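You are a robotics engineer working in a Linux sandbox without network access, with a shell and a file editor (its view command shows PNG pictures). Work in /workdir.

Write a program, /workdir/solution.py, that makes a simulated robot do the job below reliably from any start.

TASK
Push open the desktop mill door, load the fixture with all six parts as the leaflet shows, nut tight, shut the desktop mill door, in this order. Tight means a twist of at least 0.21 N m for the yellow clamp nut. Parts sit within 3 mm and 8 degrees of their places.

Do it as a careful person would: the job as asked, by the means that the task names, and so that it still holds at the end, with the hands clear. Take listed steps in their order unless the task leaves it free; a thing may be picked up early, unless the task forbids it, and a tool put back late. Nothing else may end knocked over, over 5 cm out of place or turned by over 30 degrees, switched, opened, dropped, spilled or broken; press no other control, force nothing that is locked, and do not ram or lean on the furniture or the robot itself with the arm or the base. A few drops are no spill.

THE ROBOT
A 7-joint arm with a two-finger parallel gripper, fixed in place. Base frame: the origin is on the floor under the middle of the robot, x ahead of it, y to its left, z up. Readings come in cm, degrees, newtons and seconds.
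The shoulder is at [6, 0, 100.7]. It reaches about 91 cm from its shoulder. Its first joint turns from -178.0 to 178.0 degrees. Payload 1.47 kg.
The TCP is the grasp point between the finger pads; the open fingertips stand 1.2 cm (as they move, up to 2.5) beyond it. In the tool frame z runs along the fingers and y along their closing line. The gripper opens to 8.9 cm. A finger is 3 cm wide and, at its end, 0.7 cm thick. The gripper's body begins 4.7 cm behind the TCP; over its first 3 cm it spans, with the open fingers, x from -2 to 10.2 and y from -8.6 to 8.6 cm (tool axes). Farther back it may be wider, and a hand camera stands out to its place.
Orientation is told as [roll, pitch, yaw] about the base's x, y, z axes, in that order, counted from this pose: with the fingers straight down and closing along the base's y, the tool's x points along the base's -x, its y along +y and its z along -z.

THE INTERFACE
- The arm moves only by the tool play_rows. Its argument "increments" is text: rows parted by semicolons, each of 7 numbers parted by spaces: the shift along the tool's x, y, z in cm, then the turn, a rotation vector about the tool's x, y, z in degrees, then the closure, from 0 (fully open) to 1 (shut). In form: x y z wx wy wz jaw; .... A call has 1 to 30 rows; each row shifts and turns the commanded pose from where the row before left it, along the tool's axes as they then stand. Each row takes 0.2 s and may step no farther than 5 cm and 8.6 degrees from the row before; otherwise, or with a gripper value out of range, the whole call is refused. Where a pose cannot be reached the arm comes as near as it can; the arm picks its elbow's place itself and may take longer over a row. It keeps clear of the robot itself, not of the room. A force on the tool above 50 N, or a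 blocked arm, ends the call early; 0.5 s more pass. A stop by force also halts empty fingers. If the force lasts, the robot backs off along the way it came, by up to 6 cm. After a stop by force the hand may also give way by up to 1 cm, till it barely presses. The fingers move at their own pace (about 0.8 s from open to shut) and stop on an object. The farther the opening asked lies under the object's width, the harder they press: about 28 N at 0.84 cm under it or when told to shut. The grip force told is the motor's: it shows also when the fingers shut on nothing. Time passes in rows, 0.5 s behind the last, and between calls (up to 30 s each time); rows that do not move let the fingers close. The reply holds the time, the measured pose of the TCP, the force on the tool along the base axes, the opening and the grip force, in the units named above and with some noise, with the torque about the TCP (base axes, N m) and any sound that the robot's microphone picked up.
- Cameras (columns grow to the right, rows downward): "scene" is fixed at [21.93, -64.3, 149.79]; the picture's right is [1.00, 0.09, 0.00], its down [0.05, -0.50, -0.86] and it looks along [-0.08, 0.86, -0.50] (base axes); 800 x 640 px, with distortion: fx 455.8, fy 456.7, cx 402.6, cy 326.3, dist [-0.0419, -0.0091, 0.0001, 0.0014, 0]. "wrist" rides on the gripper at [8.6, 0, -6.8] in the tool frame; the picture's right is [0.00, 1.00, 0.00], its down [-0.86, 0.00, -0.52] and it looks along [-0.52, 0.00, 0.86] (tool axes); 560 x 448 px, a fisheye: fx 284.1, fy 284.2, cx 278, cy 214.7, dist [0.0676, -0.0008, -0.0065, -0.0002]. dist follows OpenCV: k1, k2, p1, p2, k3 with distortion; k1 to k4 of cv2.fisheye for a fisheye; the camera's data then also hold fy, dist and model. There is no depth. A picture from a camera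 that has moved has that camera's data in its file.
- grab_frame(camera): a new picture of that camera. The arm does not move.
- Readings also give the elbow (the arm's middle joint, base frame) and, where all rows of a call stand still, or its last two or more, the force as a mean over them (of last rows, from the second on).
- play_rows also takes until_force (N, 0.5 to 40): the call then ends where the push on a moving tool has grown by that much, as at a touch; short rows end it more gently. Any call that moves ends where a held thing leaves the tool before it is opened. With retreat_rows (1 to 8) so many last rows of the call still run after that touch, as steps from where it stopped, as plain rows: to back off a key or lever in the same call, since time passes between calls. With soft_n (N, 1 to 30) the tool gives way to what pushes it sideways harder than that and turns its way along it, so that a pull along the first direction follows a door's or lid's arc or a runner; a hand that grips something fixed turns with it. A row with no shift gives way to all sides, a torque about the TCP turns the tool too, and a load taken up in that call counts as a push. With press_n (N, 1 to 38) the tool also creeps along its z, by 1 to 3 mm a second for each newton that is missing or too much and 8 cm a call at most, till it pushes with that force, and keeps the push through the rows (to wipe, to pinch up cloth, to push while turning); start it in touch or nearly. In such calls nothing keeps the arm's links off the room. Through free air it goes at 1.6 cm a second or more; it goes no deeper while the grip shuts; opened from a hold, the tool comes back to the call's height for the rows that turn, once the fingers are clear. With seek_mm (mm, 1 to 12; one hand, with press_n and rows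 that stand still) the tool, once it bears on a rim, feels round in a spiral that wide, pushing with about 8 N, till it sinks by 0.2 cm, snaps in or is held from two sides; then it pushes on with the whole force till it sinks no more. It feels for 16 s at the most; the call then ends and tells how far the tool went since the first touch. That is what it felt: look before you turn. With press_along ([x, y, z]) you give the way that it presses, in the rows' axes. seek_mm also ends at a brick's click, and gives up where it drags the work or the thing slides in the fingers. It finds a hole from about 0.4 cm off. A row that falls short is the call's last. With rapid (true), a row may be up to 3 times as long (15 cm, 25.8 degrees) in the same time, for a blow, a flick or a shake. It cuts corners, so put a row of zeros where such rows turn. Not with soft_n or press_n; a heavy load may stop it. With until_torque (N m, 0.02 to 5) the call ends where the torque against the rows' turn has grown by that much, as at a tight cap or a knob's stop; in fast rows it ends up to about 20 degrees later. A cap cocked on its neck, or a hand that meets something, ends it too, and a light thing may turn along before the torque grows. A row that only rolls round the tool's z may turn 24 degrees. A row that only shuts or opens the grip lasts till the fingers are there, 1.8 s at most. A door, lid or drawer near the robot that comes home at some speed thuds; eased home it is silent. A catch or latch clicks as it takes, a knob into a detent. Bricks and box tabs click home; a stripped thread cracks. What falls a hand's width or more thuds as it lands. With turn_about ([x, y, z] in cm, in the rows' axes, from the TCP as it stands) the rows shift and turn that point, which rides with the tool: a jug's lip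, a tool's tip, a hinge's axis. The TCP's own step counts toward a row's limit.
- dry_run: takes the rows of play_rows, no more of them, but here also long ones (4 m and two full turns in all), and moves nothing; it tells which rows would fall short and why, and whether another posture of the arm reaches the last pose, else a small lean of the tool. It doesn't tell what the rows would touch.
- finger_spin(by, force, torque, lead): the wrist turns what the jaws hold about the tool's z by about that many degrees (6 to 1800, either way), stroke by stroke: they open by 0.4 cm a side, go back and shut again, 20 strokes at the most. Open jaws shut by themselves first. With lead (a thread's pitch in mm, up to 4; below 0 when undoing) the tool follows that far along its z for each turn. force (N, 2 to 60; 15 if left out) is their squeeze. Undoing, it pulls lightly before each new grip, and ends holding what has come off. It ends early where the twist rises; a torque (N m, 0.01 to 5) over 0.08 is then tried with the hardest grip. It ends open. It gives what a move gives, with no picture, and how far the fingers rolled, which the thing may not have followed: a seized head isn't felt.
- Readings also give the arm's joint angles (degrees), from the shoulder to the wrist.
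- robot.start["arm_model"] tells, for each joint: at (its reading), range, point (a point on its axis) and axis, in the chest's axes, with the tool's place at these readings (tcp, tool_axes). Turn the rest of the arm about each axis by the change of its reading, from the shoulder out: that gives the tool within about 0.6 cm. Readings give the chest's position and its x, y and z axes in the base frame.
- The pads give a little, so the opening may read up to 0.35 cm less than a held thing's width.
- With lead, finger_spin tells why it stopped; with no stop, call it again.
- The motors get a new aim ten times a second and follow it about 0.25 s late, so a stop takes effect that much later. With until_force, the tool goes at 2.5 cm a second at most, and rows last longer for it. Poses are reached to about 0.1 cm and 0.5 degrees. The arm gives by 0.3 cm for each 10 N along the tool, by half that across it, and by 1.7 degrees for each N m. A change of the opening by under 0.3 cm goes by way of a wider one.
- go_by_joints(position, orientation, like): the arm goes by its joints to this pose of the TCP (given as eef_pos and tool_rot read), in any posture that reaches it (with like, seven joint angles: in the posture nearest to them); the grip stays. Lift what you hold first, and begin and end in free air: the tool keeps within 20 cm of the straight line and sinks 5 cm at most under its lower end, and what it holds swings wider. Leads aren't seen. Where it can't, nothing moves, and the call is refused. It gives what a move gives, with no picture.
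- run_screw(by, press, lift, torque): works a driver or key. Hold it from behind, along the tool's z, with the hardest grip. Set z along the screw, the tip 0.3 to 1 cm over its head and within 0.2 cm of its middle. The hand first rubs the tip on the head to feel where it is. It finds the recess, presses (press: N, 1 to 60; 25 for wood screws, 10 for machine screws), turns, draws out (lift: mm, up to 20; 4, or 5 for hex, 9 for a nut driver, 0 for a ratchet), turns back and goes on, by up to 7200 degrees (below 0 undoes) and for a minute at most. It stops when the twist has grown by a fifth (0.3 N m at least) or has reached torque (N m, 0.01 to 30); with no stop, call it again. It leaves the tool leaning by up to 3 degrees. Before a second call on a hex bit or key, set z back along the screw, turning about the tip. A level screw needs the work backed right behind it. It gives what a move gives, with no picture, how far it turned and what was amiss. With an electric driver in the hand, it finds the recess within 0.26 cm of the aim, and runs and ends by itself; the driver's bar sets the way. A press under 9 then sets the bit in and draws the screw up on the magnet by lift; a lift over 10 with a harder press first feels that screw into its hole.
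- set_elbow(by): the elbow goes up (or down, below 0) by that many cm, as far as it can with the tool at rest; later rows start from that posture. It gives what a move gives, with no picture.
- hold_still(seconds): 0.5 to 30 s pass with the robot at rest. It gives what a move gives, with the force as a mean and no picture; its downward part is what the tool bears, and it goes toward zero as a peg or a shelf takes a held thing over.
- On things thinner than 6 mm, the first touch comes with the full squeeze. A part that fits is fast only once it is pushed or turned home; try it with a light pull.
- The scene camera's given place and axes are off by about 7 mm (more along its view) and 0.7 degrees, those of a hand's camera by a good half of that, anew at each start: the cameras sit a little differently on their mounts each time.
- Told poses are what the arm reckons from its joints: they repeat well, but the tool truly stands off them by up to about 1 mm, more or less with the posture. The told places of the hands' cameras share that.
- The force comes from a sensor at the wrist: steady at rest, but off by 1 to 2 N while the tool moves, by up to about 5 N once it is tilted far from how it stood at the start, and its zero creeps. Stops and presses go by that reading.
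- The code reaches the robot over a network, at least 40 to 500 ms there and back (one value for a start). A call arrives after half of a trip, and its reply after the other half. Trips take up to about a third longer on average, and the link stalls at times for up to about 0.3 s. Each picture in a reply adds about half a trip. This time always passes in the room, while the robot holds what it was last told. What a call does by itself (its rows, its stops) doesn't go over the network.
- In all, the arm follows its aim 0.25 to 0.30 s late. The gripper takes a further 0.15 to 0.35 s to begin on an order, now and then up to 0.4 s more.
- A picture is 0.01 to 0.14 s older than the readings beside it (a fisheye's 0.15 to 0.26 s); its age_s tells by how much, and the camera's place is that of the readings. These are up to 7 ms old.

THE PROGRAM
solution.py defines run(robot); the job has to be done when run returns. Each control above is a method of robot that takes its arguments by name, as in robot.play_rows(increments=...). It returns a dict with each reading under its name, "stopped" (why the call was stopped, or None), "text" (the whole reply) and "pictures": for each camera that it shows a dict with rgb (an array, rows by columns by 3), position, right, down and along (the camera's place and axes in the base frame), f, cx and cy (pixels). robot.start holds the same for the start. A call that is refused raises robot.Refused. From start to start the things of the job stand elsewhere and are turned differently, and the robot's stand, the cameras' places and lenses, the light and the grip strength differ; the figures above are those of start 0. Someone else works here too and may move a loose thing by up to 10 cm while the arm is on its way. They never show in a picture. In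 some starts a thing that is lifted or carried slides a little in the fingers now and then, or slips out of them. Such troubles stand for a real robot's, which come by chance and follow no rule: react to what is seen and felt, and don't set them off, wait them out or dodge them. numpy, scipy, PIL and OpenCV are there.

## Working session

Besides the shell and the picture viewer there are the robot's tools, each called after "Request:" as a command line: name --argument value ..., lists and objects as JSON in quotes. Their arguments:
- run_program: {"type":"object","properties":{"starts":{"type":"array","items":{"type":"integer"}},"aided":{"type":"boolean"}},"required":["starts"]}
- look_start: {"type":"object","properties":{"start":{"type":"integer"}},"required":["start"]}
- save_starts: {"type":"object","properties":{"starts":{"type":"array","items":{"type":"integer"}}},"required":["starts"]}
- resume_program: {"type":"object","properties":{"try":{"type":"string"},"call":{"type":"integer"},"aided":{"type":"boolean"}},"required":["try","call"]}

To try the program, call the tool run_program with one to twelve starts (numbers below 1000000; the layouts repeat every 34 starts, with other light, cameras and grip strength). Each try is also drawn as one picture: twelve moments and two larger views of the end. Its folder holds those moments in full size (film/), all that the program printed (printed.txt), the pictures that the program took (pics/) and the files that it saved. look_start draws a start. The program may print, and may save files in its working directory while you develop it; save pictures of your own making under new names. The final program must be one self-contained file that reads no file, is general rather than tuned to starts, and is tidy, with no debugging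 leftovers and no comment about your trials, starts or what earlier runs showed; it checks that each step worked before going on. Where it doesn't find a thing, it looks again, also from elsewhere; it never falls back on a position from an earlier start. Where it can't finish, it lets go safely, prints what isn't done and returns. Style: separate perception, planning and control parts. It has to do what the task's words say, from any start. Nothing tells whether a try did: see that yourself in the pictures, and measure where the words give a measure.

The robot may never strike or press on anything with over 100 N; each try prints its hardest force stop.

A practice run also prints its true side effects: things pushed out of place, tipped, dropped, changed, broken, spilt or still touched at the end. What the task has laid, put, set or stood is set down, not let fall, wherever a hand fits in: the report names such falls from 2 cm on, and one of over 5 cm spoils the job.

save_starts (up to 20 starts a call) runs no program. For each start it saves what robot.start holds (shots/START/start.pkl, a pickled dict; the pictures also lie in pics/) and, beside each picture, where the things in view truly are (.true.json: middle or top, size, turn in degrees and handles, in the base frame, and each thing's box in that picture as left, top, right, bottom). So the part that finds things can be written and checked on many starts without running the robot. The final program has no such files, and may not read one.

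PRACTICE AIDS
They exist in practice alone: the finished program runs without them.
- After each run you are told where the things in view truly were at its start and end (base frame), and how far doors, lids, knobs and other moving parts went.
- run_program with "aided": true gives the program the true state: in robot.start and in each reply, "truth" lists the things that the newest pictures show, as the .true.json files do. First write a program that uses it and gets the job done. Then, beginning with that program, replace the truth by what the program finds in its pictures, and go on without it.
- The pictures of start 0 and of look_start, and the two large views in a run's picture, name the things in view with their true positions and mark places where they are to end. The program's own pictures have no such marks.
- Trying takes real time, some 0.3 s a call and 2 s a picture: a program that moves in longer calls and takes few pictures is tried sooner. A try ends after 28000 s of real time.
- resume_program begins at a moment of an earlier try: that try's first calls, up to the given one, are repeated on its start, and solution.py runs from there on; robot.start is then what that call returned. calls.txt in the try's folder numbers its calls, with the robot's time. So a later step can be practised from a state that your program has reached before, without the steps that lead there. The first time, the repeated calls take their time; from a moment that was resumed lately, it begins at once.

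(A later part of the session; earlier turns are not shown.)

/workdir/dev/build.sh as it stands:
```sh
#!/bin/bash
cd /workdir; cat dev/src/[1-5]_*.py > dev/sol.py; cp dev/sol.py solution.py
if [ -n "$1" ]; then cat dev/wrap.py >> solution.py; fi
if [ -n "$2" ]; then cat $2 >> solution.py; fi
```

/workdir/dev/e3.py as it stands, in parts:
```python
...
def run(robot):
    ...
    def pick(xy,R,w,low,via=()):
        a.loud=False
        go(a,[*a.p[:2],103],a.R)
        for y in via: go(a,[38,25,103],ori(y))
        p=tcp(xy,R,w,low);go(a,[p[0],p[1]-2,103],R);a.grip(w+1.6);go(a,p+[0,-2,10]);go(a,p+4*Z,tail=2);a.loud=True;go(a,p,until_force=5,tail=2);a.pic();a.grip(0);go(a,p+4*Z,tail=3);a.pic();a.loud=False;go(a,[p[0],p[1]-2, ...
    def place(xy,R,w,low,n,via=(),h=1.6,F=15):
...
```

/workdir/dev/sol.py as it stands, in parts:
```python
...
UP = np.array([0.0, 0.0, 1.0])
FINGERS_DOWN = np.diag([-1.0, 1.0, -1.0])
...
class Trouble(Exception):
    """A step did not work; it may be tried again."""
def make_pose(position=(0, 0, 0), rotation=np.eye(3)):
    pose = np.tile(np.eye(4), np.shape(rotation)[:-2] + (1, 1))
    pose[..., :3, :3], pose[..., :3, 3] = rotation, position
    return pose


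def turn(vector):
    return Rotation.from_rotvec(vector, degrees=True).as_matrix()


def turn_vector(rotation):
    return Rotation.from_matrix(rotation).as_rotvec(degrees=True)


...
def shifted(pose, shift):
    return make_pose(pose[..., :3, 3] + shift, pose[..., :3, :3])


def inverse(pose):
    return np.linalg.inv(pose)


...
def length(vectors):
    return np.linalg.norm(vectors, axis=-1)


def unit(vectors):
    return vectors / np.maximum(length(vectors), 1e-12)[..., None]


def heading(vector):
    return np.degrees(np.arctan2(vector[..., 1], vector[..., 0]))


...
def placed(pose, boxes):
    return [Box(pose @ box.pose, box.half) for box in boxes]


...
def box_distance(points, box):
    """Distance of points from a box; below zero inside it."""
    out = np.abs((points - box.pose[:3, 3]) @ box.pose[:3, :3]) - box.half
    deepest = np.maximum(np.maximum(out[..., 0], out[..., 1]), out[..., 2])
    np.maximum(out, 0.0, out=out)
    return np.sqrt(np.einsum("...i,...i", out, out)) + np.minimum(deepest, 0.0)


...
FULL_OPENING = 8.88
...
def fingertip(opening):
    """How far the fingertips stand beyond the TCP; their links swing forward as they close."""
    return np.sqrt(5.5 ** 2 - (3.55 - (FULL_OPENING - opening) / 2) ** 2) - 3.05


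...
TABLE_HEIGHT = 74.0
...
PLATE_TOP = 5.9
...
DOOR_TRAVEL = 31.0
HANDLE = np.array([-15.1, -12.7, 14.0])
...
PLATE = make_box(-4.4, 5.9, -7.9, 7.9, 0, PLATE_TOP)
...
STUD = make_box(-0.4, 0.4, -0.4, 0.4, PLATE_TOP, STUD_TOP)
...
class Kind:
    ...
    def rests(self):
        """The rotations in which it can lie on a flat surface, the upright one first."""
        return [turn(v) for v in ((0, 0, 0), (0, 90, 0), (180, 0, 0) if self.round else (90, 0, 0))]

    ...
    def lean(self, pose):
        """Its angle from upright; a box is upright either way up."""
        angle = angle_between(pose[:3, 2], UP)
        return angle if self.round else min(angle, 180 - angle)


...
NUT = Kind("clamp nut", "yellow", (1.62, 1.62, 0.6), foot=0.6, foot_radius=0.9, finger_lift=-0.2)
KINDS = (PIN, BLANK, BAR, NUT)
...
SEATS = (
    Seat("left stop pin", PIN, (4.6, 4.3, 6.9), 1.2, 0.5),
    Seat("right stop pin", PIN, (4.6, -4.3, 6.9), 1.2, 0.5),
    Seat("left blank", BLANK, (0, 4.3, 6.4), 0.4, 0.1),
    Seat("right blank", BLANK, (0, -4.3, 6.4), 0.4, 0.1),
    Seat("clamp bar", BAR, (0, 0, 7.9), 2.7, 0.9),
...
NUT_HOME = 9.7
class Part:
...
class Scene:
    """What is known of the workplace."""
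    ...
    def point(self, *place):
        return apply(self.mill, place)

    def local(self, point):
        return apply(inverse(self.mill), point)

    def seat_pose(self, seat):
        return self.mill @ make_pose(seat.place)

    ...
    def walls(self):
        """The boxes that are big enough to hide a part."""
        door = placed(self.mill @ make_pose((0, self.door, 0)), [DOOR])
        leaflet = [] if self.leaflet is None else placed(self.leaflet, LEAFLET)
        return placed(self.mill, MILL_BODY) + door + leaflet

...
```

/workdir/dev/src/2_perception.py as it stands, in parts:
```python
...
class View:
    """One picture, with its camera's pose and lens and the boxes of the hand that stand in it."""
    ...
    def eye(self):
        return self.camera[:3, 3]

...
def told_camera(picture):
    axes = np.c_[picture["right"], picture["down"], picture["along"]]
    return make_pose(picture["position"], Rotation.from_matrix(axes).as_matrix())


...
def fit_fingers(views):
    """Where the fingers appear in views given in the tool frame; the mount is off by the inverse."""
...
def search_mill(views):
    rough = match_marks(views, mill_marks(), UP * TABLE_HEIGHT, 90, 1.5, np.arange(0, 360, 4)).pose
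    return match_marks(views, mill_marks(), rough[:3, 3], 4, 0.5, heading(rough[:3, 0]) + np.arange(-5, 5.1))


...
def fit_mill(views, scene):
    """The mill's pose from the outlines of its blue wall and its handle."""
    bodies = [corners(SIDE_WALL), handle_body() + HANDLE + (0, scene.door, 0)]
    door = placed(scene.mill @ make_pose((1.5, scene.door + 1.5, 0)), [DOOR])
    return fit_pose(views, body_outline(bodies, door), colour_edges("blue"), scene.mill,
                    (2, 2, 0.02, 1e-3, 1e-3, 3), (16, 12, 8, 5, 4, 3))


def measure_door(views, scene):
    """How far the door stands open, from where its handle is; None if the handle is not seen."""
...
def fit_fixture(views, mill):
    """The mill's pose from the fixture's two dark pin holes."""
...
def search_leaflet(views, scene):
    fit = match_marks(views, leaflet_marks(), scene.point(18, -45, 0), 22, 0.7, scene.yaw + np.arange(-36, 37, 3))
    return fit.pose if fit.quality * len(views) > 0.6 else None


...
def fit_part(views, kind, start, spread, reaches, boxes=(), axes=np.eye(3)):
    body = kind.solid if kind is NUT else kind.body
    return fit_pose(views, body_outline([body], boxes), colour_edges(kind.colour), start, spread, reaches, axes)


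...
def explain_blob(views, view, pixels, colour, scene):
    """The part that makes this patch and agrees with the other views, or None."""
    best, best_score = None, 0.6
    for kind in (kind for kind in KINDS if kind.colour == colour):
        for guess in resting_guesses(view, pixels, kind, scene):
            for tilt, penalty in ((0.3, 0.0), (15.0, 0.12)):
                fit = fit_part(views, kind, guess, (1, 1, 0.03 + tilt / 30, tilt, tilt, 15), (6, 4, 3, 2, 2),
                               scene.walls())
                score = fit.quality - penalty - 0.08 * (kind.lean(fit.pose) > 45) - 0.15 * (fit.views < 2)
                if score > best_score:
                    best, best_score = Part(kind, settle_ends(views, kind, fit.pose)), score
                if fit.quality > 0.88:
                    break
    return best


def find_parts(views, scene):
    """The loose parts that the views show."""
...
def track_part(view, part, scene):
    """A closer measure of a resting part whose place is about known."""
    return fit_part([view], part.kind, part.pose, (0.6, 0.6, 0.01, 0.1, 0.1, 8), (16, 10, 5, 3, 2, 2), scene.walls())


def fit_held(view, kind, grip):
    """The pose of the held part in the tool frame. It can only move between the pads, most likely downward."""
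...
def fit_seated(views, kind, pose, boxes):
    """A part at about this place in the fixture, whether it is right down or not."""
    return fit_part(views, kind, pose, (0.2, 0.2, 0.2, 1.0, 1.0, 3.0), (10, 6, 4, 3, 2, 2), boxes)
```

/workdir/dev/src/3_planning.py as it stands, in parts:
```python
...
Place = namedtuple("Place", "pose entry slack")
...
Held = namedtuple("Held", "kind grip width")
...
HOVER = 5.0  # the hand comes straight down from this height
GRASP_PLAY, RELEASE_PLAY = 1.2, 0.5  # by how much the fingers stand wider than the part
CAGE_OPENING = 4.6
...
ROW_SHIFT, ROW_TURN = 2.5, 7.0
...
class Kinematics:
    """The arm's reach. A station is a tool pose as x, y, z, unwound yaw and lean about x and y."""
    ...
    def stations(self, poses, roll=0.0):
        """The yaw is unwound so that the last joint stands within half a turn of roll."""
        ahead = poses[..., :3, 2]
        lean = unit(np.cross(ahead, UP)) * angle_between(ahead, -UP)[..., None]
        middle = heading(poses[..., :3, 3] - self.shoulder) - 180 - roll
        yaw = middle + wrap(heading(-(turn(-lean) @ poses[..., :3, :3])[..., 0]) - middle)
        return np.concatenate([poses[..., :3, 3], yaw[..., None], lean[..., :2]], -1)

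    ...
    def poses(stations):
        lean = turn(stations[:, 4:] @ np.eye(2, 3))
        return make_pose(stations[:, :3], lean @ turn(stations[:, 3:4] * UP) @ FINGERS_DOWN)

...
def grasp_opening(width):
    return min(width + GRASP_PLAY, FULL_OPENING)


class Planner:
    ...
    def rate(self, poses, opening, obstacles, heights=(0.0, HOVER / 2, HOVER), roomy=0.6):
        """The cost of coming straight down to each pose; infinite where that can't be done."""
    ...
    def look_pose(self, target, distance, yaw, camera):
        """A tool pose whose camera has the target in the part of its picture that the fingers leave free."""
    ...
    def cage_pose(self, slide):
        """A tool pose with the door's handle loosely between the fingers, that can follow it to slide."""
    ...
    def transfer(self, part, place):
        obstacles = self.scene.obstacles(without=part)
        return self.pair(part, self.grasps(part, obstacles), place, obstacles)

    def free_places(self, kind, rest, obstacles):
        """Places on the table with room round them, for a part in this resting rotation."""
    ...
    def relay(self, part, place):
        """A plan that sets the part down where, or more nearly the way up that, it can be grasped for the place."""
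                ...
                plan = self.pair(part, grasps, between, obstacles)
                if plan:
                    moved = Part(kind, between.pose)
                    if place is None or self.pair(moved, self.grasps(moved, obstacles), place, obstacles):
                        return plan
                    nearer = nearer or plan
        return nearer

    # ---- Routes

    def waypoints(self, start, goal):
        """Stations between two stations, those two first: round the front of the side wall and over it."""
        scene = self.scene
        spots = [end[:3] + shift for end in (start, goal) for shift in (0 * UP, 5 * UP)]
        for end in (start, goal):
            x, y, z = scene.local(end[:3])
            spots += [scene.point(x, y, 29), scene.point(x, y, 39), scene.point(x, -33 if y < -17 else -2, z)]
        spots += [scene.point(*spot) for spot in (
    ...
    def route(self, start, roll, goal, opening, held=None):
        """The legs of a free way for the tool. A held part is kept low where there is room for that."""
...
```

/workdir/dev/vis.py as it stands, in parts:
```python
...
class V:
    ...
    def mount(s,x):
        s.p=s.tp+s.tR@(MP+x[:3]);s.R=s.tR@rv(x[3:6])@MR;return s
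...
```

```bash
cd /workdir && cat > dev/src/4_control.py <<'EOF'
# ======================================================================================
# Control: from poses to the robot's calls
# ======================================================================================

MOST_ROWS = 30
CREEP = 0.15  # cm a row where a touch is expected


class Arm:
    """Every move returns why it was stopped, or None."""

    def __init__(self, robot):
        self.robot, self.reading = robot, robot.start
        self.jaw = max(1 - self.opening / FULL_OPENING, 0.0)
        self.mount = inverse(self.pose) @ told_camera(self.picture("wrist"))

    @property
    def pose(self):
        rotation = Rotation.from_euler("xyz", self.reading["tool_rot"], degrees=True).as_matrix()
        return make_pose(self.reading["eef_pos"], rotation @ FINGERS_DOWN)

    @property
    def opening(self):
        return self.reading["opening"]

    @property
    def joints(self):
        return self.reading["joint angles"]

    @property
    def twist(self):
        """The torque against a roll about the tool's z."""
        return -self.pose[:3, 2] @ self.reading["wrist_torque"]

    def picture(self, camera):
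        return self.robot.grab_frame(camera=camera)["pictures"][camera]

    def look(self):
        self.rest()
        return View(self.picture("wrist"), self.pose @ self.mount, self.pose, self.opening)

    def calibrate(self):
        """Finds how the hand camera sits on its mount, from the fingers at several openings."""
        views = []
        for opening in (3.0, 6.0, FULL_OPENING):
            self.open(opening)
            self.rest()
            views.append(View(self.picture("wrist"), self.mount, np.eye(4), self.opening))
        fit = fit_fingers(views)
        if fit.quality < 0.6:
            raise Trouble("the fingers are not seen clearly")
        self.mount = inverse(fit.pose) @ self.mount

    def rest(self):
        self.reading = self.robot.hold_still(seconds=0.5)

    def play(self, rows, **options):
        text = "; ".join(" ".join(f"{value:.4f}" for value in (*row, self.jaw)) for row in rows)
        self.reading = self.robot.play_rows(increments=text, **options)
        return self.reading["stopped"]

    def follow(self, poses, **options):
        for first in range(0, len(poses), MOST_ROWS):
            chain = np.array([self.pose, *poses[first:first + MOST_ROWS]])
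            steps = inverse(chain[:-1]) @ chain[1:]
            stopped = self.play(np.c_[steps[:, :3, 3], turn_vector(steps[:, :3, :3])], **options)
            if stopped:
                return stopped
        return None

    def move(self, goal, guard, step=0.5):
        """In a straight line, till the force grows by guard."""
        start = self.pose
        shift, twist = goal[:3, 3] - start[:3, 3], turn_vector(goal[:3, :3] @ start[:3, :3].T)
        count = int(max(length(shift) / step, length(twist) / ROW_TURN)) + 1
        shares = np.arange(1, count + 1)[:, None] / count
        return self.follow(make_pose(start[:3, 3] + shares * shift, turn(shares * twist) @ start[:3, :3]),
                           until_force=guard)

    def shift(self, by, guard, step=0.5):
        return self.move(shifted(self.pose, by), guard, step)

    def seek(self, force):
        """Presses down and feels round for the hole."""
        return self.play(np.zeros((8, 6)), press_n=force, seek_mm=3.5, press_along=(-self.pose[2, :3]).tolist())

    def open(self, opening):
        jaw = max(1 - opening / FULL_OPENING, 0.0)
        if abs(jaw - self.jaw) * FULL_OPENING > 0.3:
            self.jaw = jaw
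            self.play(np.zeros((1, 6)))

    def squeeze(self):
        self.open(0.0)

    def spin(self, by, torque, lead):
        self.reading = self.robot.finger_spin(by=by, torque=torque, lead=lead)
        self.jaw = 1 - self.opening / FULL_OPENING
        return self.reading["stopped"]

    def wrench(self, by, torque):
        """Rolls slowly about the tool's z, till the twist grows by torque."""
        return self.play(np.tile((0, 0, 0, 0, 0, by / MOST_ROWS), (MOST_ROWS, 1)), until_torque=torque)

    def keep_elbow_up(self):
        swing = np.sin(np.radians(self.joints[2])) * np.sin(np.radians(self.joints[1]))
        if abs(swing) > 0.25:
            self.reading = self.robot.set_elbow(by=12)


EOF
cat > dev/src/5_job.py <<'EOF'
# ======================================================================================
# The job
# ======================================================================================

TIGHT, TIGHTENING_TORQUE = 0.21, 0.3  # N m
THREAD_LEAD = 1.25  # mm
TOUCH, PUSH, GUARD = 6.0, 10.0, 12.0  # N
MOST_TROUBLES, MOST_STEPS = 24, 90

# Where to look for parts, in the mill's frame: the target, the distance and the hand's yaw.
LOOKOUTS = (((-5, -31, 0), 36, 0), ((2, -40, 0), 34, -45), ((-19, -14, 0), 30, -20), ((2, -1, 4), 30, -20),
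            ((0, -25, 0), 26, 90), ((0, -8, 4), 26, -90), ((-17, 10, 0), 34, -20), ((-8, -56, 0), 36, -60),
            ((14, -27, 0), 34, 30))


class Job:
    def __init__(self, robot):
        self.arm, self.scene = Arm(robot), Scene()
        self.planner = Planner(Kinematics(robot.start), self.scene)
        self.held = None
        self.last_seen = None  # where a part was that has since been missed
        self.measured = self.surveyed = self.fixture_measured = self.tight = self.checked = False

    def next_step(self):
        """What is to be done now, by what is known; None when all is done."""
        scene = self.scene
        if scene.mill is None:
            return self.find_mill
        if not self.measured:
            return self.measure_workplace
        if self.checked:
            return self.shut_door if scene.door > 0 else None
        if scene.door < DOOR_TRAVEL:
            return self.open_door
        if not self.fixture_measured:
            return self.measure_fixture
        if not self.surveyed and not self.held:
            return self.survey
        if self.empty_seats():
            return self.load_part
        return self.check_fixture if self.tight else self.tighten

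    def empty_seats(self):
        return [seat for seat in SEATS if seat not in self.scene.seated]

    def undone(self):
        parts = [f"{seat.name} in its place" for seat in self.empty_seats()]
        return parts + ([] if self.tight else ["nut tight"]) + ["door shut after loading"]

    # ---- Getting about

    def travel(self, goal, opening=None):
        arm = self.arm
        if opening:
            arm.open(min(opening, arm.opening))
        for leg in self.planner.route(arm.pose, arm.joints[6], goal, arm.opening, self.held):
            start = arm.pose
            stopped = arm.follow(leg.poses, **({"until_force": GUARD} if leg.near else {}))
            self.check_hold()
            if stopped:
                self.planner.failures.append(arm.pose)
                back = start[:3, 3] - arm.pose[:3, 3]
                arm.shift(unit(back) * min(length(back), 3.0), 2 * GUARD)
                raise Trouble(f"stopped on the way: {stopped}")
            arm.keep_elbow_up()
        if opening:
            arm.open(opening)

    def descend(self, pose):
        if self.arm.move(pose, TOUCH, 0.35) and length(self.arm.pose[:3, 3] - pose[:3, 3]) > 0.25:
            self.planner.failures.append(pose)
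            self.arm.move(shifted(pose, HOVER * UP), 2 * GUARD)
            self.surveyed = False
            raise Trouble("the fingers met something on their way down")

    def rise(self):
        self.arm.shift(HOVER * UP, 2 * GUARD)
        self.check_hold()

    def look_at(self, target, distance, yaw):
        pose = self.planner.look_pose(self.scene.point(*target), distance, yaw, self.arm.mount[:3, 3])
        self.travel(pose, FULL_OPENING)
        return self.arm.look()

    # ---- Finding things

    def find_mill(self):
        arm, kinematics = self.arm, self.planner.kinematics
        for swing in (0, -35, 70, -105):
            if swing:
                station = kinematics.stations(arm.pose, arm.joints[6])
                arm.shift(UP * (TABLE_HEIGHT + 42 - station[2]), GUARD)
                pivot = make_pose(kinematics.shoulder)
                arm.follow(pivot @ make_pose(rotation=turn(np.linspace(0, swing, 60)[1:, None] * UP))
                           @ inverse(pivot) @ arm.pose, until_force=GUARD)
            fit = search_mill([View(arm.picture("scene")), arm.look()])
            if fit.quality > 0.28:
                self.scene.mill = fit.pose
                return
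        raise Trouble("the mill is not seen")

    def measure_workplace(self):
        scene, arm = self.scene, self.arm
        target, distance, yaw = LOOKOUTS[0]
        self.travel(self.planner.look_pose(scene.point(*target), distance + 5, yaw, arm.mount[:3, 3]))
        self.planner.failures.append(arm.pose)
        arm.calibrate()
        views = [arm.look(), self.look_at(*LOOKOUTS[1]), self.look_at(*LOOKOUTS[2])]
        scene.mill = search_mill(views).pose
        fit = fit_mill(views, scene)
        if fit.quality < 0.35:
            raise Trouble("the mill's outline is not seen clearly")
        scene.mill = fit.pose
        scene.mill[2, 3] = TABLE_HEIGHT
        scene.leaflet = search_leaflet(views[:2], scene)
        if scene.leaflet is None:
            scene.leaflet = search_leaflet([self.look_at((20, -44, 6), 38, 0)], scene)
        self.planner.failures.clear()
        self.measured = True
        self.surveyed = self.take_stock(views)

    def measure_fixture(self):
        views = [self.look_at((4, 0, PLATE_TOP), 16, yaw) for yaw in (0, -70)]
        fit = fit_fixture(views, self.scene.mill)
        if fit.quality < 0.7:
            self.planner.failures += [view.tool for view in views]
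            raise Trouble("the fixture's holes are not seen clearly")
        self.scene.mill, self.fixture_measured = fit.pose, True

    def survey(self):
        """Looks from one place after another till all six parts are accounted for."""
        lookouts = list(LOOKOUTS)
        if self.last_seen is not None:
            x, y, _ = self.scene.local(self.last_seen)
            lookouts.sort(key=lambda lookout: length(np.subtract(lookout[0][:2], (x, y))) > 14)
        views = []
        for lookout in lookouts:
            views.append(self.look_at(*lookout))
            if len(views) > 1 and self.take_stock(views):
                break
        self.surveyed, self.last_seen = True, None

    def take_stock(self, views):
        """Notes which parts are seated and where the others lie; tells whether all are accounted for."""
        scene = self.scene
        for seat, part in list(scene.seated.items()):
            if self.is_seated(seat, part.pose, views) is False:
                del scene.seated[seat]
                self.tight = False
        scene.loose = find_parts(views, scene)
        return all(sum(part.kind is kind for part in scene.loose) >= sum(s.kind is kind for s in self.empty_seats())
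                   for kind in KINDS)

    def is_seated(self, seat, pose, views):
        """Whether the views show the seat's part at this pose; None where they can't tell."""
        others = [box for other, part in self.scene.seated.items() if other is not seat for box in part.boxes()]
        fit = fit_seated(views, seat.kind, pose, others + self.scene.walls() + placed(self.scene.mill, [STUD]))
        if not fit.views:
            return None
        off = inverse(pose) @ fit.pose
        angle = seat.kind.lean(off) if seat.kind.round else length(turn_vector(off[:3, :3]))
        return bool(fit.quality > 0.45 and length(off[:3, 3]) < 0.3 and angle < 6)

    # ---- The door

    def open_door(self):
        self.slide_door(DOOR_TRAVEL)

    def shut_door(self):
        self.slide_door(0.0)

    def slide_door(self, goal):
        """Pushes the door by its handle, with the side of a finger, and eases it against its stop."""
        arm, scene = self.arm, self.scene
        cage = self.planner.cage_pose(goal)
        self.travel(shifted(cage, HOVER * UP), CAGE_OPENING)
        self.descend(cage)
        end = shifted(cage, scene.mill[:3, 1] * (goal - scene.door))
        onward = scene.mill[:3, 1] * (1 if goal else -1)
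        stopped = arm.move(end, 2 * GUARD, 1.2) or arm.move(shifted(end, onward * CAGE_OPENING * 0.7), GUARD, CREEP)
        arm.shift(-1.2 * onward, 3 * GUARD)
        scene.door = np.clip(scene.door + (arm.pose - cage)[:3, 3] @ scene.mill[:3, 1], 1, DOOR_TRAVEL - 1)
        self.rise()
        views = [self.look_at(HANDLE + (-3, scene.door, 0), 22, 0)]
        seen = measure_door(views, scene)
        if seen is None:
            seen = measure_door(views + [self.look_at(HANDLE + (-3, DOOR_TRAVEL / 2, 0), 32, 0)], scene)
        if seen is None or not stopped or abs(seen - goal) > 0.8:
            scene.door = scene.door if seen is None else np.clip(seen, 0.1, DOOR_TRAVEL - 0.1)
            raise Trouble("the door is not at its stop")
        scene.door = goal

    # ---- The parts

    def load_part(self):
        """Brings the next part to its seat, by way of a free place on the table where it must."""
        seat = self.empty_seats()[0]
        place = Place(self.scene.seat_pose(seat), seat.entry, seat.slack)
        if not self.held:
            plan = self.choose(seat, place)
            if not self.pick(plan):
                return
            if plan.place is not place:
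                self.set_aside(plan.place)
                return
        if self.held.kind is not seat.kind or not self.put(place):
            self.set_aside()
            raise Trouble(f"the {seat.name} did not go in")
        if not self.is_seated(seat, place.pose, [self.arm.look()]):
            self.miss(place.pose[:3, 3], f"the {seat.name} is not seen in its place")
        self.scene.seated[seat] = Part(seat.kind, place.pose)

    def choose(self, seat, place):
        """The best plan for the seat. A part that lies astray on the fixture is taken first."""
        scene, planner = self.scene, self.planner
        astray = [part for part in scene.loose if box_distance(scene.local(part.position) * (1, 1, 0), PLATE) < 2]
        parts = astray or [part for part in scene.loose if part.kind is seat.kind]
        plans = [planner.transfer(part, place) for part in parts if part.kind is seat.kind]
        if not any(plans):
            plans = [planner.relay(part, place if part.kind is seat.kind else None) for part in parts]
        if not any(plans):
            self.miss(None, f"no {seat.kind.name} is found that can be grasped")
        return min(filter(None, plans), key=lambda plan: plan.cost)

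    def miss(self, position, reason):
        self.held, self.surveyed, self.last_seen = None, False, position
        raise Trouble(reason)

    def check_hold(self):
        if self.held and not -0.5 < self.arm.opening - self.held.width < 0.25:
            held, position = self.held, self.arm.pose[:3, 3]
            self.miss(position, f"the {held.kind.name} has left the fingers")

    def pick(self, plan):
        """Looks at the part from close by and lifts it; False if it has to be planned anew."""
        arm, part, opening = self.arm, plan.part, grasp_opening(plan.width)
        self.travel(shifted(plan.grasp, HOVER * UP), opening)
        fit = track_part(arm.look(), part, self.scene)
        if fit.quality < 0.6:
            self.planner.failures.append(plan.grasp)
            self.miss(part.position, f"the {part.kind.name} is not where it was")
        change, part.pose = fit.pose @ inverse(part.pose), fit.pose
        grasp = change @ plan.grasp
        obstacles = self.scene.obstacles(without=part)
        if length((grasp - plan.grasp)[:3, 3]) > 0.6 or np.isinf(self.planner.rate(grasp[None], opening, obstacles)[0]):
            return False
        arm.move(shifted(grasp, 0.7 * HOVER * UP), TOUCH)
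        self.descend(grasp)
        arm.squeeze()
        if not -0.4 < arm.opening - plan.width < 0.2:
            self.planner.failures.append(grasp)
            arm.open(max(opening, arm.opening + RELEASE_PLAY))
            self.rise()
            self.miss(part.position, f"the fingers did not get the {part.kind.name}")
        grip = inverse(arm.pose) @ part.pose
        grip[:3, :3], grip[1, 3] = (inverse(grasp) @ part.pose)[:3, :3], 0.0
        self.held = Held(part.kind, grip, plan.width)
        self.scene.loose.remove(part)
        self.rise()
        return True

    def line_up(self, place):
        """Carries the part over the place and sees how it sits in the fingers; the setting, or None."""
        for _ in range(3):
            setting = self.planner.setting(self.held, place)
            if not setting:
                return None
            self.travel(shifted(setting.pose, (setting.rise + HOVER) * UP))
            fit = fit_held(self.arm.look(), self.held.kind, self.held.grip)
            self.check_hold()
            if fit.quality > 0.5:
                self.held = self.held._replace(grip=fit.pose)
            before, setting = setting, self.planner.setting(self.held, place)
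            if not setting or length(turn_vector(setting.pose[:3, :3] @ before.pose[:3, :3].T)) < 20:
                return setting
        return None

    def put(self, place):
        """Lowers the held part into the place, lets go and rises; False if it doesn't go down."""
        arm = self.arm
        for _ in range(3):
            setting = self.line_up(place)
            if not setting:
                return False
            arm.move(shifted(setting.pose, (place.entry + 0.6) * UP), TOUCH)
            arm.move(shifted(setting.pose, -0.5 * UP), TOUCH if place.entry else TOUCH / 2, CREEP)
            self.check_hold()
            down = setting.pose[2, 3] + setting.rise + np.clip(place.entry / 2, 0.2, 0.3)
            if place.entry and arm.pose[2, 3] > down:
                arm.seek(PUSH)
                self.check_hold()
            if arm.pose[2, 3] < down + (0 if place.entry else 0.4):
                self.release()
                return True
            self.rise()
        self.planner.failures.append(setting.pose)
        return False

    def release(self):
        width, self.held = self.held.width, None
        self.arm.open(width + RELEASE_PLAY)
        self.rise()

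    def set_aside(self, place=None):
        """Sets the held part down on the table."""
        kind, obstacles = self.held.kind, self.scene.obstacles()
        others = (place for rest in kind.rests() for place in self.planner.free_places(kind, rest, obstacles))
        for place in itertools.chain([place] if place else [], others):
            if self.put(place):
                self.scene.loose.append(Part(kind, place.pose))
                return
        raise Trouble(f"no place to set the {kind.name} down")

    # ---- The nut

    def tighten(self):
        arm, nut = self.arm, self.scene.seated[SEATS[-1]]
        width = 2 * NUT.half[0]
        grasp = self.planner.spin_pose(nut)
        self.travel(shifted(grasp, HOVER * UP), grasp_opening(width))
        self.descend(grasp)
        for _ in range(4):
            if arm.spin(1800, TIGHTENING_TORQUE, THREAD_LEAD):
                arm.rest()
                slack_twist = arm.twist
                arm.squeeze()
                self.tight = bool(arm.wrench(20, TIGHTENING_TORQUE)) and arm.twist - slack_twist > TIGHT
                arm.open(grasp_opening(width))
                break
        nut.pose[2, 3] = self.scene.point(0, 0, NUT_HOME)[2] if self.tight else nut.pose[2, 3] + (arm.pose - grasp)[2, 3]
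        self.rise()
        if not self.tight:
            self.miss(nut.position, "the nut is not tight")

    def check_fixture(self):
        views = [self.look_at((1, 0, PLATE_TOP), 20, yaw) for yaw in (-90, -30)]
        self.take_stock(views)
        if self.empty_seats():
            self.miss(self.scene.point(0, 0, 0), "a part has left its place")
        self.checked = True

    def let_go(self):
        """Leaves the hand empty and clear of everything."""
        try:
            if self.held:
                self.set_aside()
            if self.measured:
                self.look_at(*LOOKOUTS[0])
        except Trouble:
            if self.held:
                self.arm.shift(UP * (TABLE_HEIGHT - self.arm.pose[2, 3]), TOUCH, 0.35)
                self.release()


def run(robot):
    job, troubles = Job(robot), 0
    for _ in range(MOST_STEPS):
        step = job.next_step()
        if step is None:
            print("Done: the fixture is loaded, the nut is tight and the door is shut.")
            return
        try:
            step()
        except (Trouble, robot.Refused) as trouble:
            print(f"Trouble: {trouble}")
            troubles += 1
            if troubles > MOST_TROUBLES:
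                break
    job.let_go()
    print("Not done: " + ", ".join(job.undone()))
EOF
python - <<'EOF'
p='/workdir/dev/src/3_planning.py';s=open(p).read()
s=s.replace('''    # ---- Routes
''','''    def spin_pose(self, nut):
        """An upright tool pose round the nut, with the wrist free to roll both ways."""
        centre = nut.position + UP * (fingertip(2 * NUT.half[0]) - NUT.half[2] + 0.1)
        return make_pose(centre, turn(UP * (heading(centre - self.kinematics.shoulder) - 150)) @ FINGERS_DOWN)

    # ---- Routes
''')
open(p,'w').write(s)
p='/workdir/dev/src/2_perception.py';s=open(p).read()
s=s.replace('''    return fit_part(views, kind, pose, (0.2, 0.2, 0.2, 1.0, 1.0, 3.0), (10, 6, 4, 3, 2, 2), boxes)''','''    spread = (0.015, 0.015, 0.3, 0.3, 0.3, 0.01) if kind.round else (0.1, 0.1, 0.05, 0.5, 0.5, 3.0)
    return fit_part(views, kind, pose, spread, (8, 5, 4, 3, 2, 2), boxes)''')
s=s.replace('''    return fit_part([view], part.kind, part.pose, (0.6, 0.6, 0.01, 0.1, 0.1, 8), (16, 10, 5, 3, 2, 2), scene.walls())''','''    yaw = 0.01 if part.kind.round and abs(part.pose[2, 2]) > 0.95 else 8
    boxes = scene.walls() + [box for other in scene.loose if other is not part for box in other.boxes()]
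    return fit_part([view], part.kind, part.pose, (0.6, 0.6, 0.005, 0.02, 0.02, yaw), (14, 9, 5, 3, 2, 2), boxes)''')
s=s.replace("for tilt, penalty in ((0.3, 0.0), (15.0, 0.12)):","for tilt, penalty in ((0.02, 0.0), (15.0, 0.12)):").replace("(1, 1, 0.03 + tilt / 30, tilt, tilt, 15)","(1, 1, 0.005 + tilt / 30, tilt, tilt, 15)")
open(p,'w').write(s)
EOF
cat > dev/wrap.py <<'EOF'


# ---------------- development wrapper
import pickle as _pk, sys as _sys, time as _time, traceback as _tb
np.set_printoptions(precision=2, suppress=True, linewidth=200)
_run = run
_JOB = []
_init = Job.__init__
def _i(self, robot): _JOB.append(self); _init(self, robot)
Job.__init__ = _i
def _loc(p):
    j = _JOB[-1] if _JOB else None
    return j.scene.local(p) if j and hasattr(j, 'scene') and j.scene.mill is not None else np.array(p)
class _R:
    def __init__(s, r): s.r = r; s.start = r.start; s.Refused = r.Refused; s.log = [('start', {}, dict(r.start))]; s.n = 0; s.truth = None
    def __getattr__(s, name):
        def call(**k):
            d = getattr(s.r, name)(**k); s.n += 1; s.log.append((name, k, dict(d)))
            f = _sys._getframe(1); names = []
            while f and f.f_code.co_name != 'run': names.append(f.f_code.co_name); f = f.f_back
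            tag = '/'.join(n for n in names[::-1] if n not in ('play', 'follow', 'load_part', 'w'))
            if name == 'grab_frame':
                s.truth = d.get('truth'); print(s.n, 'PIC', tag)
            elif name != 'hold_still':
                extra = {a: d[a] for a in ('the tool went since the first touch', 'fingers rolled', 'strokes') if a in d}
                print(s.n, f"t{d['time_s']:.0f}", tag, _loc(d['eef_pos']), 'F', d['force'], 'Tz', d['wrist_torque'][2], 'o', d['opening'], 'j', np.round(d['joint angles']).astype(int).tolist(), extra or '', ('STOP ' + d['stopped'][:110]) if d['stopped'] else '')
            return d
        return call
_RR = []
def _true(pose):
    T = _RR[-1].truth if _RR else None
    if not T: return ''
    t = min(T, key=lambda t: length(pose[:3, 3] - t['centre']))
    return f"| est-true {pose[:3, 3] - t['centre']} {t['name']} tilt {t.get('tilt')}"
def _spy(name, show):
    f = globals()[name]
    def w(*a, **k):
        r = f(*a, **k); print('   >', name, show(r, *a)); return r
    globals()[name] = w
def _d(a, b): return f"{a[:3, 3] - b[:3, 3]} {turn_vector(a[:3, :3] @ b[:3, :3].T).round(1)}"
_spy('fit_fingers', lambda r, *a: f"q{r.quality:.2f} {_d(r.pose, np.eye(4))}")
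_spy('search_mill', lambda r, *a: f"q{r.quality:.2f} {_d(r.pose, np.eye(4))}")
_spy('fit_mill', lambda r, *a: f"q{r.quality:.2f} {_d(r.pose, np.eye(4))}")
_spy('fit_fixture', lambda r, v, m: f"q{r.quality:.2f} {_d(r.pose, np.eye(4))} d {_d(r.pose, m)}")
_spy('search_leaflet', lambda r, v, sc: None if r is None else f"{sc.local(r[:3, 3])} {heading(r[:3, 0]) - sc.yaw:.0f}")
_spy('measure_door', lambda r, *a: r and round(r, 2))
_spy('find_parts', lambda r, *a: '; '.join(f"{p.kind.name.split()[-1]} {_loc(p.position).round(1)} {p.kind.lean(p.pose):.0f}" for p in r))
_spy('track_part', lambda r, v, p, *a: f"{p.kind.name} q{r.quality:.2f} {_d(r.pose, p.pose)} {_true(r.pose)}")
_spy('fit_held', lambda r, v, k, g: f"q{r.quality:.2f} grip {g[:3, 3]} d {_d(r.pose, g)} {_true(v.tool @ r.pose)}")
_spy('fit_seated', lambda r, v, k, p, *a: f"{k.name} q{r.quality:.2f} n{r.views} {_d(r.pose, p)} {_true(p)}")
def run(robot):
    r = _R(robot); _RR.append(r); t = _time.time(); c = _time.process_time()
    try: _run(r)
    except Exception: _tb.print_exc(file=_sys.stdout)
    finally:
        print(f'END calls {r.n} real {_time.time() - t:.0f}s cpu {_time.process_time() - c:.0f}s')
        if not hasattr(robot, 'fake'): _pk.dump(r.log, open('log.pkl', 'wb'))
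MOST_TROUBLES = 5
EOF
sed -i "s/if not hasattr(robot, 'fake')/if type(robot).__name__ != 'Fake'/" dev/wrap.py
dev/build.sh w && python -c "import solution" && df -h /workdir | tail -1
```

```text
/dev/vda        252G  1.7G   80G   2% /
```

Request:
run_program --starts '[3]' --aided true

```text
start 3: the program ran to its end; ended at 653 s after 242 calls; force stops 0; side effects: none; picture: runs/011_start3/film.png
truly, at the start (base frame, cm): desktop mill door middle [44.5, -38.2, 91.0], slid to 0.0 (shut 0.0, open 31.0); red stop pin middle [0.9, -32.4, 75.6], turned -172.0 degrees; red stop pin middle [24.5, -25.8, 75.6], turned -117.0 degrees; brass blank middle [14.0, -37.5, 74.9], turned 24.0 degrees; brass blank middle [6.5, -26.2, 74.9], turned -23.0 degrees; blue clamp bar middle [4.0, -41.6, 74.6], turned -178.0 degrees; yellow clamp nut middle [-2.6, -28.2, 74.9], turned -83.0 degrees; stop pin holder middle [17.5, -28.0, 74.8], turned 180.0 degrees
truly, at the end (base frame, cm): desktop mill door middle [75.5, -38.3, 91.0], slid to 31.0 (shut 0.0, open 31.0); red stop pin middle [49.3, -45.8, 80.3], turned -143.0 degrees; red stop pin middle [40.7, -45.8, 80.3], turned -27.0 degrees; brass blank middle [49.2, -41.2, 80.4], turned -180.0 degrees; brass blank middle [40.7, -41.2, 80.4], turned -180.0 degrees; blue clamp bar middle [45.0, -41.2, 81.9], turned -180.0 degrees; yellow clamp nut middle [45.0, -41.2, 83.4], turned -74.0 degrees; stop pin holder middle [17.5, -28.0, 74.8], turned 180.0 degrees
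truly, parts that move: desktop mill door slides from 0 (shut) to 310 (open) mm: 0 at the start, 0 to 310 on the way, 310 at the end
6, -6, 103, 3, 52, -124]  STOP stopped in row 1: the force on the tool changed by as much as was asked; the commanded pose now lies on the ro
233 t638 put/line_up/travel/shift/move [ 0.08 -0.   11.39] F [-1.2, 1.0, 0.9] Tz 0.01 o 3.2 j [-42, 26, -6, 103, 3, 52, -124]  
Trouble: stopped on the way: stopped in row 1: the force on the tool changed by as much as was asked; the commanded pose now lies on the row's line, as far along as the tool got
234 t640 put/line_up/travel [ 0.08 -0.   11.38] F [-0.1, 0.6, 0.0] Tz -0.01 o 3.2 j [-42, 26, -6, 103, 3, 52, -124]  STOP stopped in row 1: the force on the tool changed by as much as was asked; the commanded pose now lies on the ro
235 t641 put/line_up/travel/shift/move [ 0.08 -0.   11.38] F [-0.5, 0.3, 0.0] Tz 0.0 o 3.2 j [-42, 26, -6, 103, 3, 52, -124]  
Trouble: stopped on the way: stopped in row 1: the force on the tool changed by as much as was asked; the commanded pose now lies on the row's line, as far along as the tool got
236 t643 put/line_up/travel [ 0.08 -0.   11.37] F [-0.2, -0.1, 0.2] Tz 0.0 o 3.2 j [-42, 26, -6, 103, 3, 52, -124]  STOP stopped in row 1: the force on the tool changed by as much as was asked; the commanded pose now lies on the ro
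237 t644 put/line_up/travel/shift/move [ 0.08 -0.   11.37] F [0.6, -0.3, 0.1] Tz 0.04 o 3.2 j [-42, 26, -6, 103, 3, 52, -124]  
Trouble: stopped on the way: stopped in row 1: the force on the tool changed by as much as was asked; the commanded pose now lies on the row's line, as far along as the tool got
238 t646 let_go/set_aside/put/line_up/travel [ 0.06  0.01 11.37] F [0.3, -0.4, 0.4] Tz -0.06 o 3.2 j [-42, 25, -6, 103, 3, 51, -124]  STOP stopped in row 1: the force on the tool changed by as much as was asked; the commanded pose now lies on the ro
239 t647 let_go/set_aside/put/line_up/travel/shift/move [ 0.06  0.02 11.37] F [1.3, -1.3, 0.4] Tz -0.03 o 3.2 j [-42, 25, -6, 103, 3, 51, -124]  
240 t648 let_go/shift/move [ 0.06  0.02 11.37] F [0.7, -0.9, 0.1] Tz 0.02 o 3.2 j [-42, 25, -6, 103, 3, 52, -124]  STOP stopped in row 3: the force on the tool changed by as much as was asked; the commanded pose now lies on the ro
241 t650 let_go/release/open [ 0.06  0.02 11.37] F [0.0, 0.3, 0.1] Tz 0.02 o 3.76 j [-42, 25, -6, 103, 3, 52, -124]  
242 t652 let_go/release/rise/shift/move [-0.02 -0.04 16.28] F [-0.1, 0.0, 0.0] Tz 0.01 o 3.76 j [-42, 22, -6, 100, 2, 58, -123]  
Not done: clamp nut in its place, nut tight, door shut after loading
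END calls 242 real 399s cpu 15s
```

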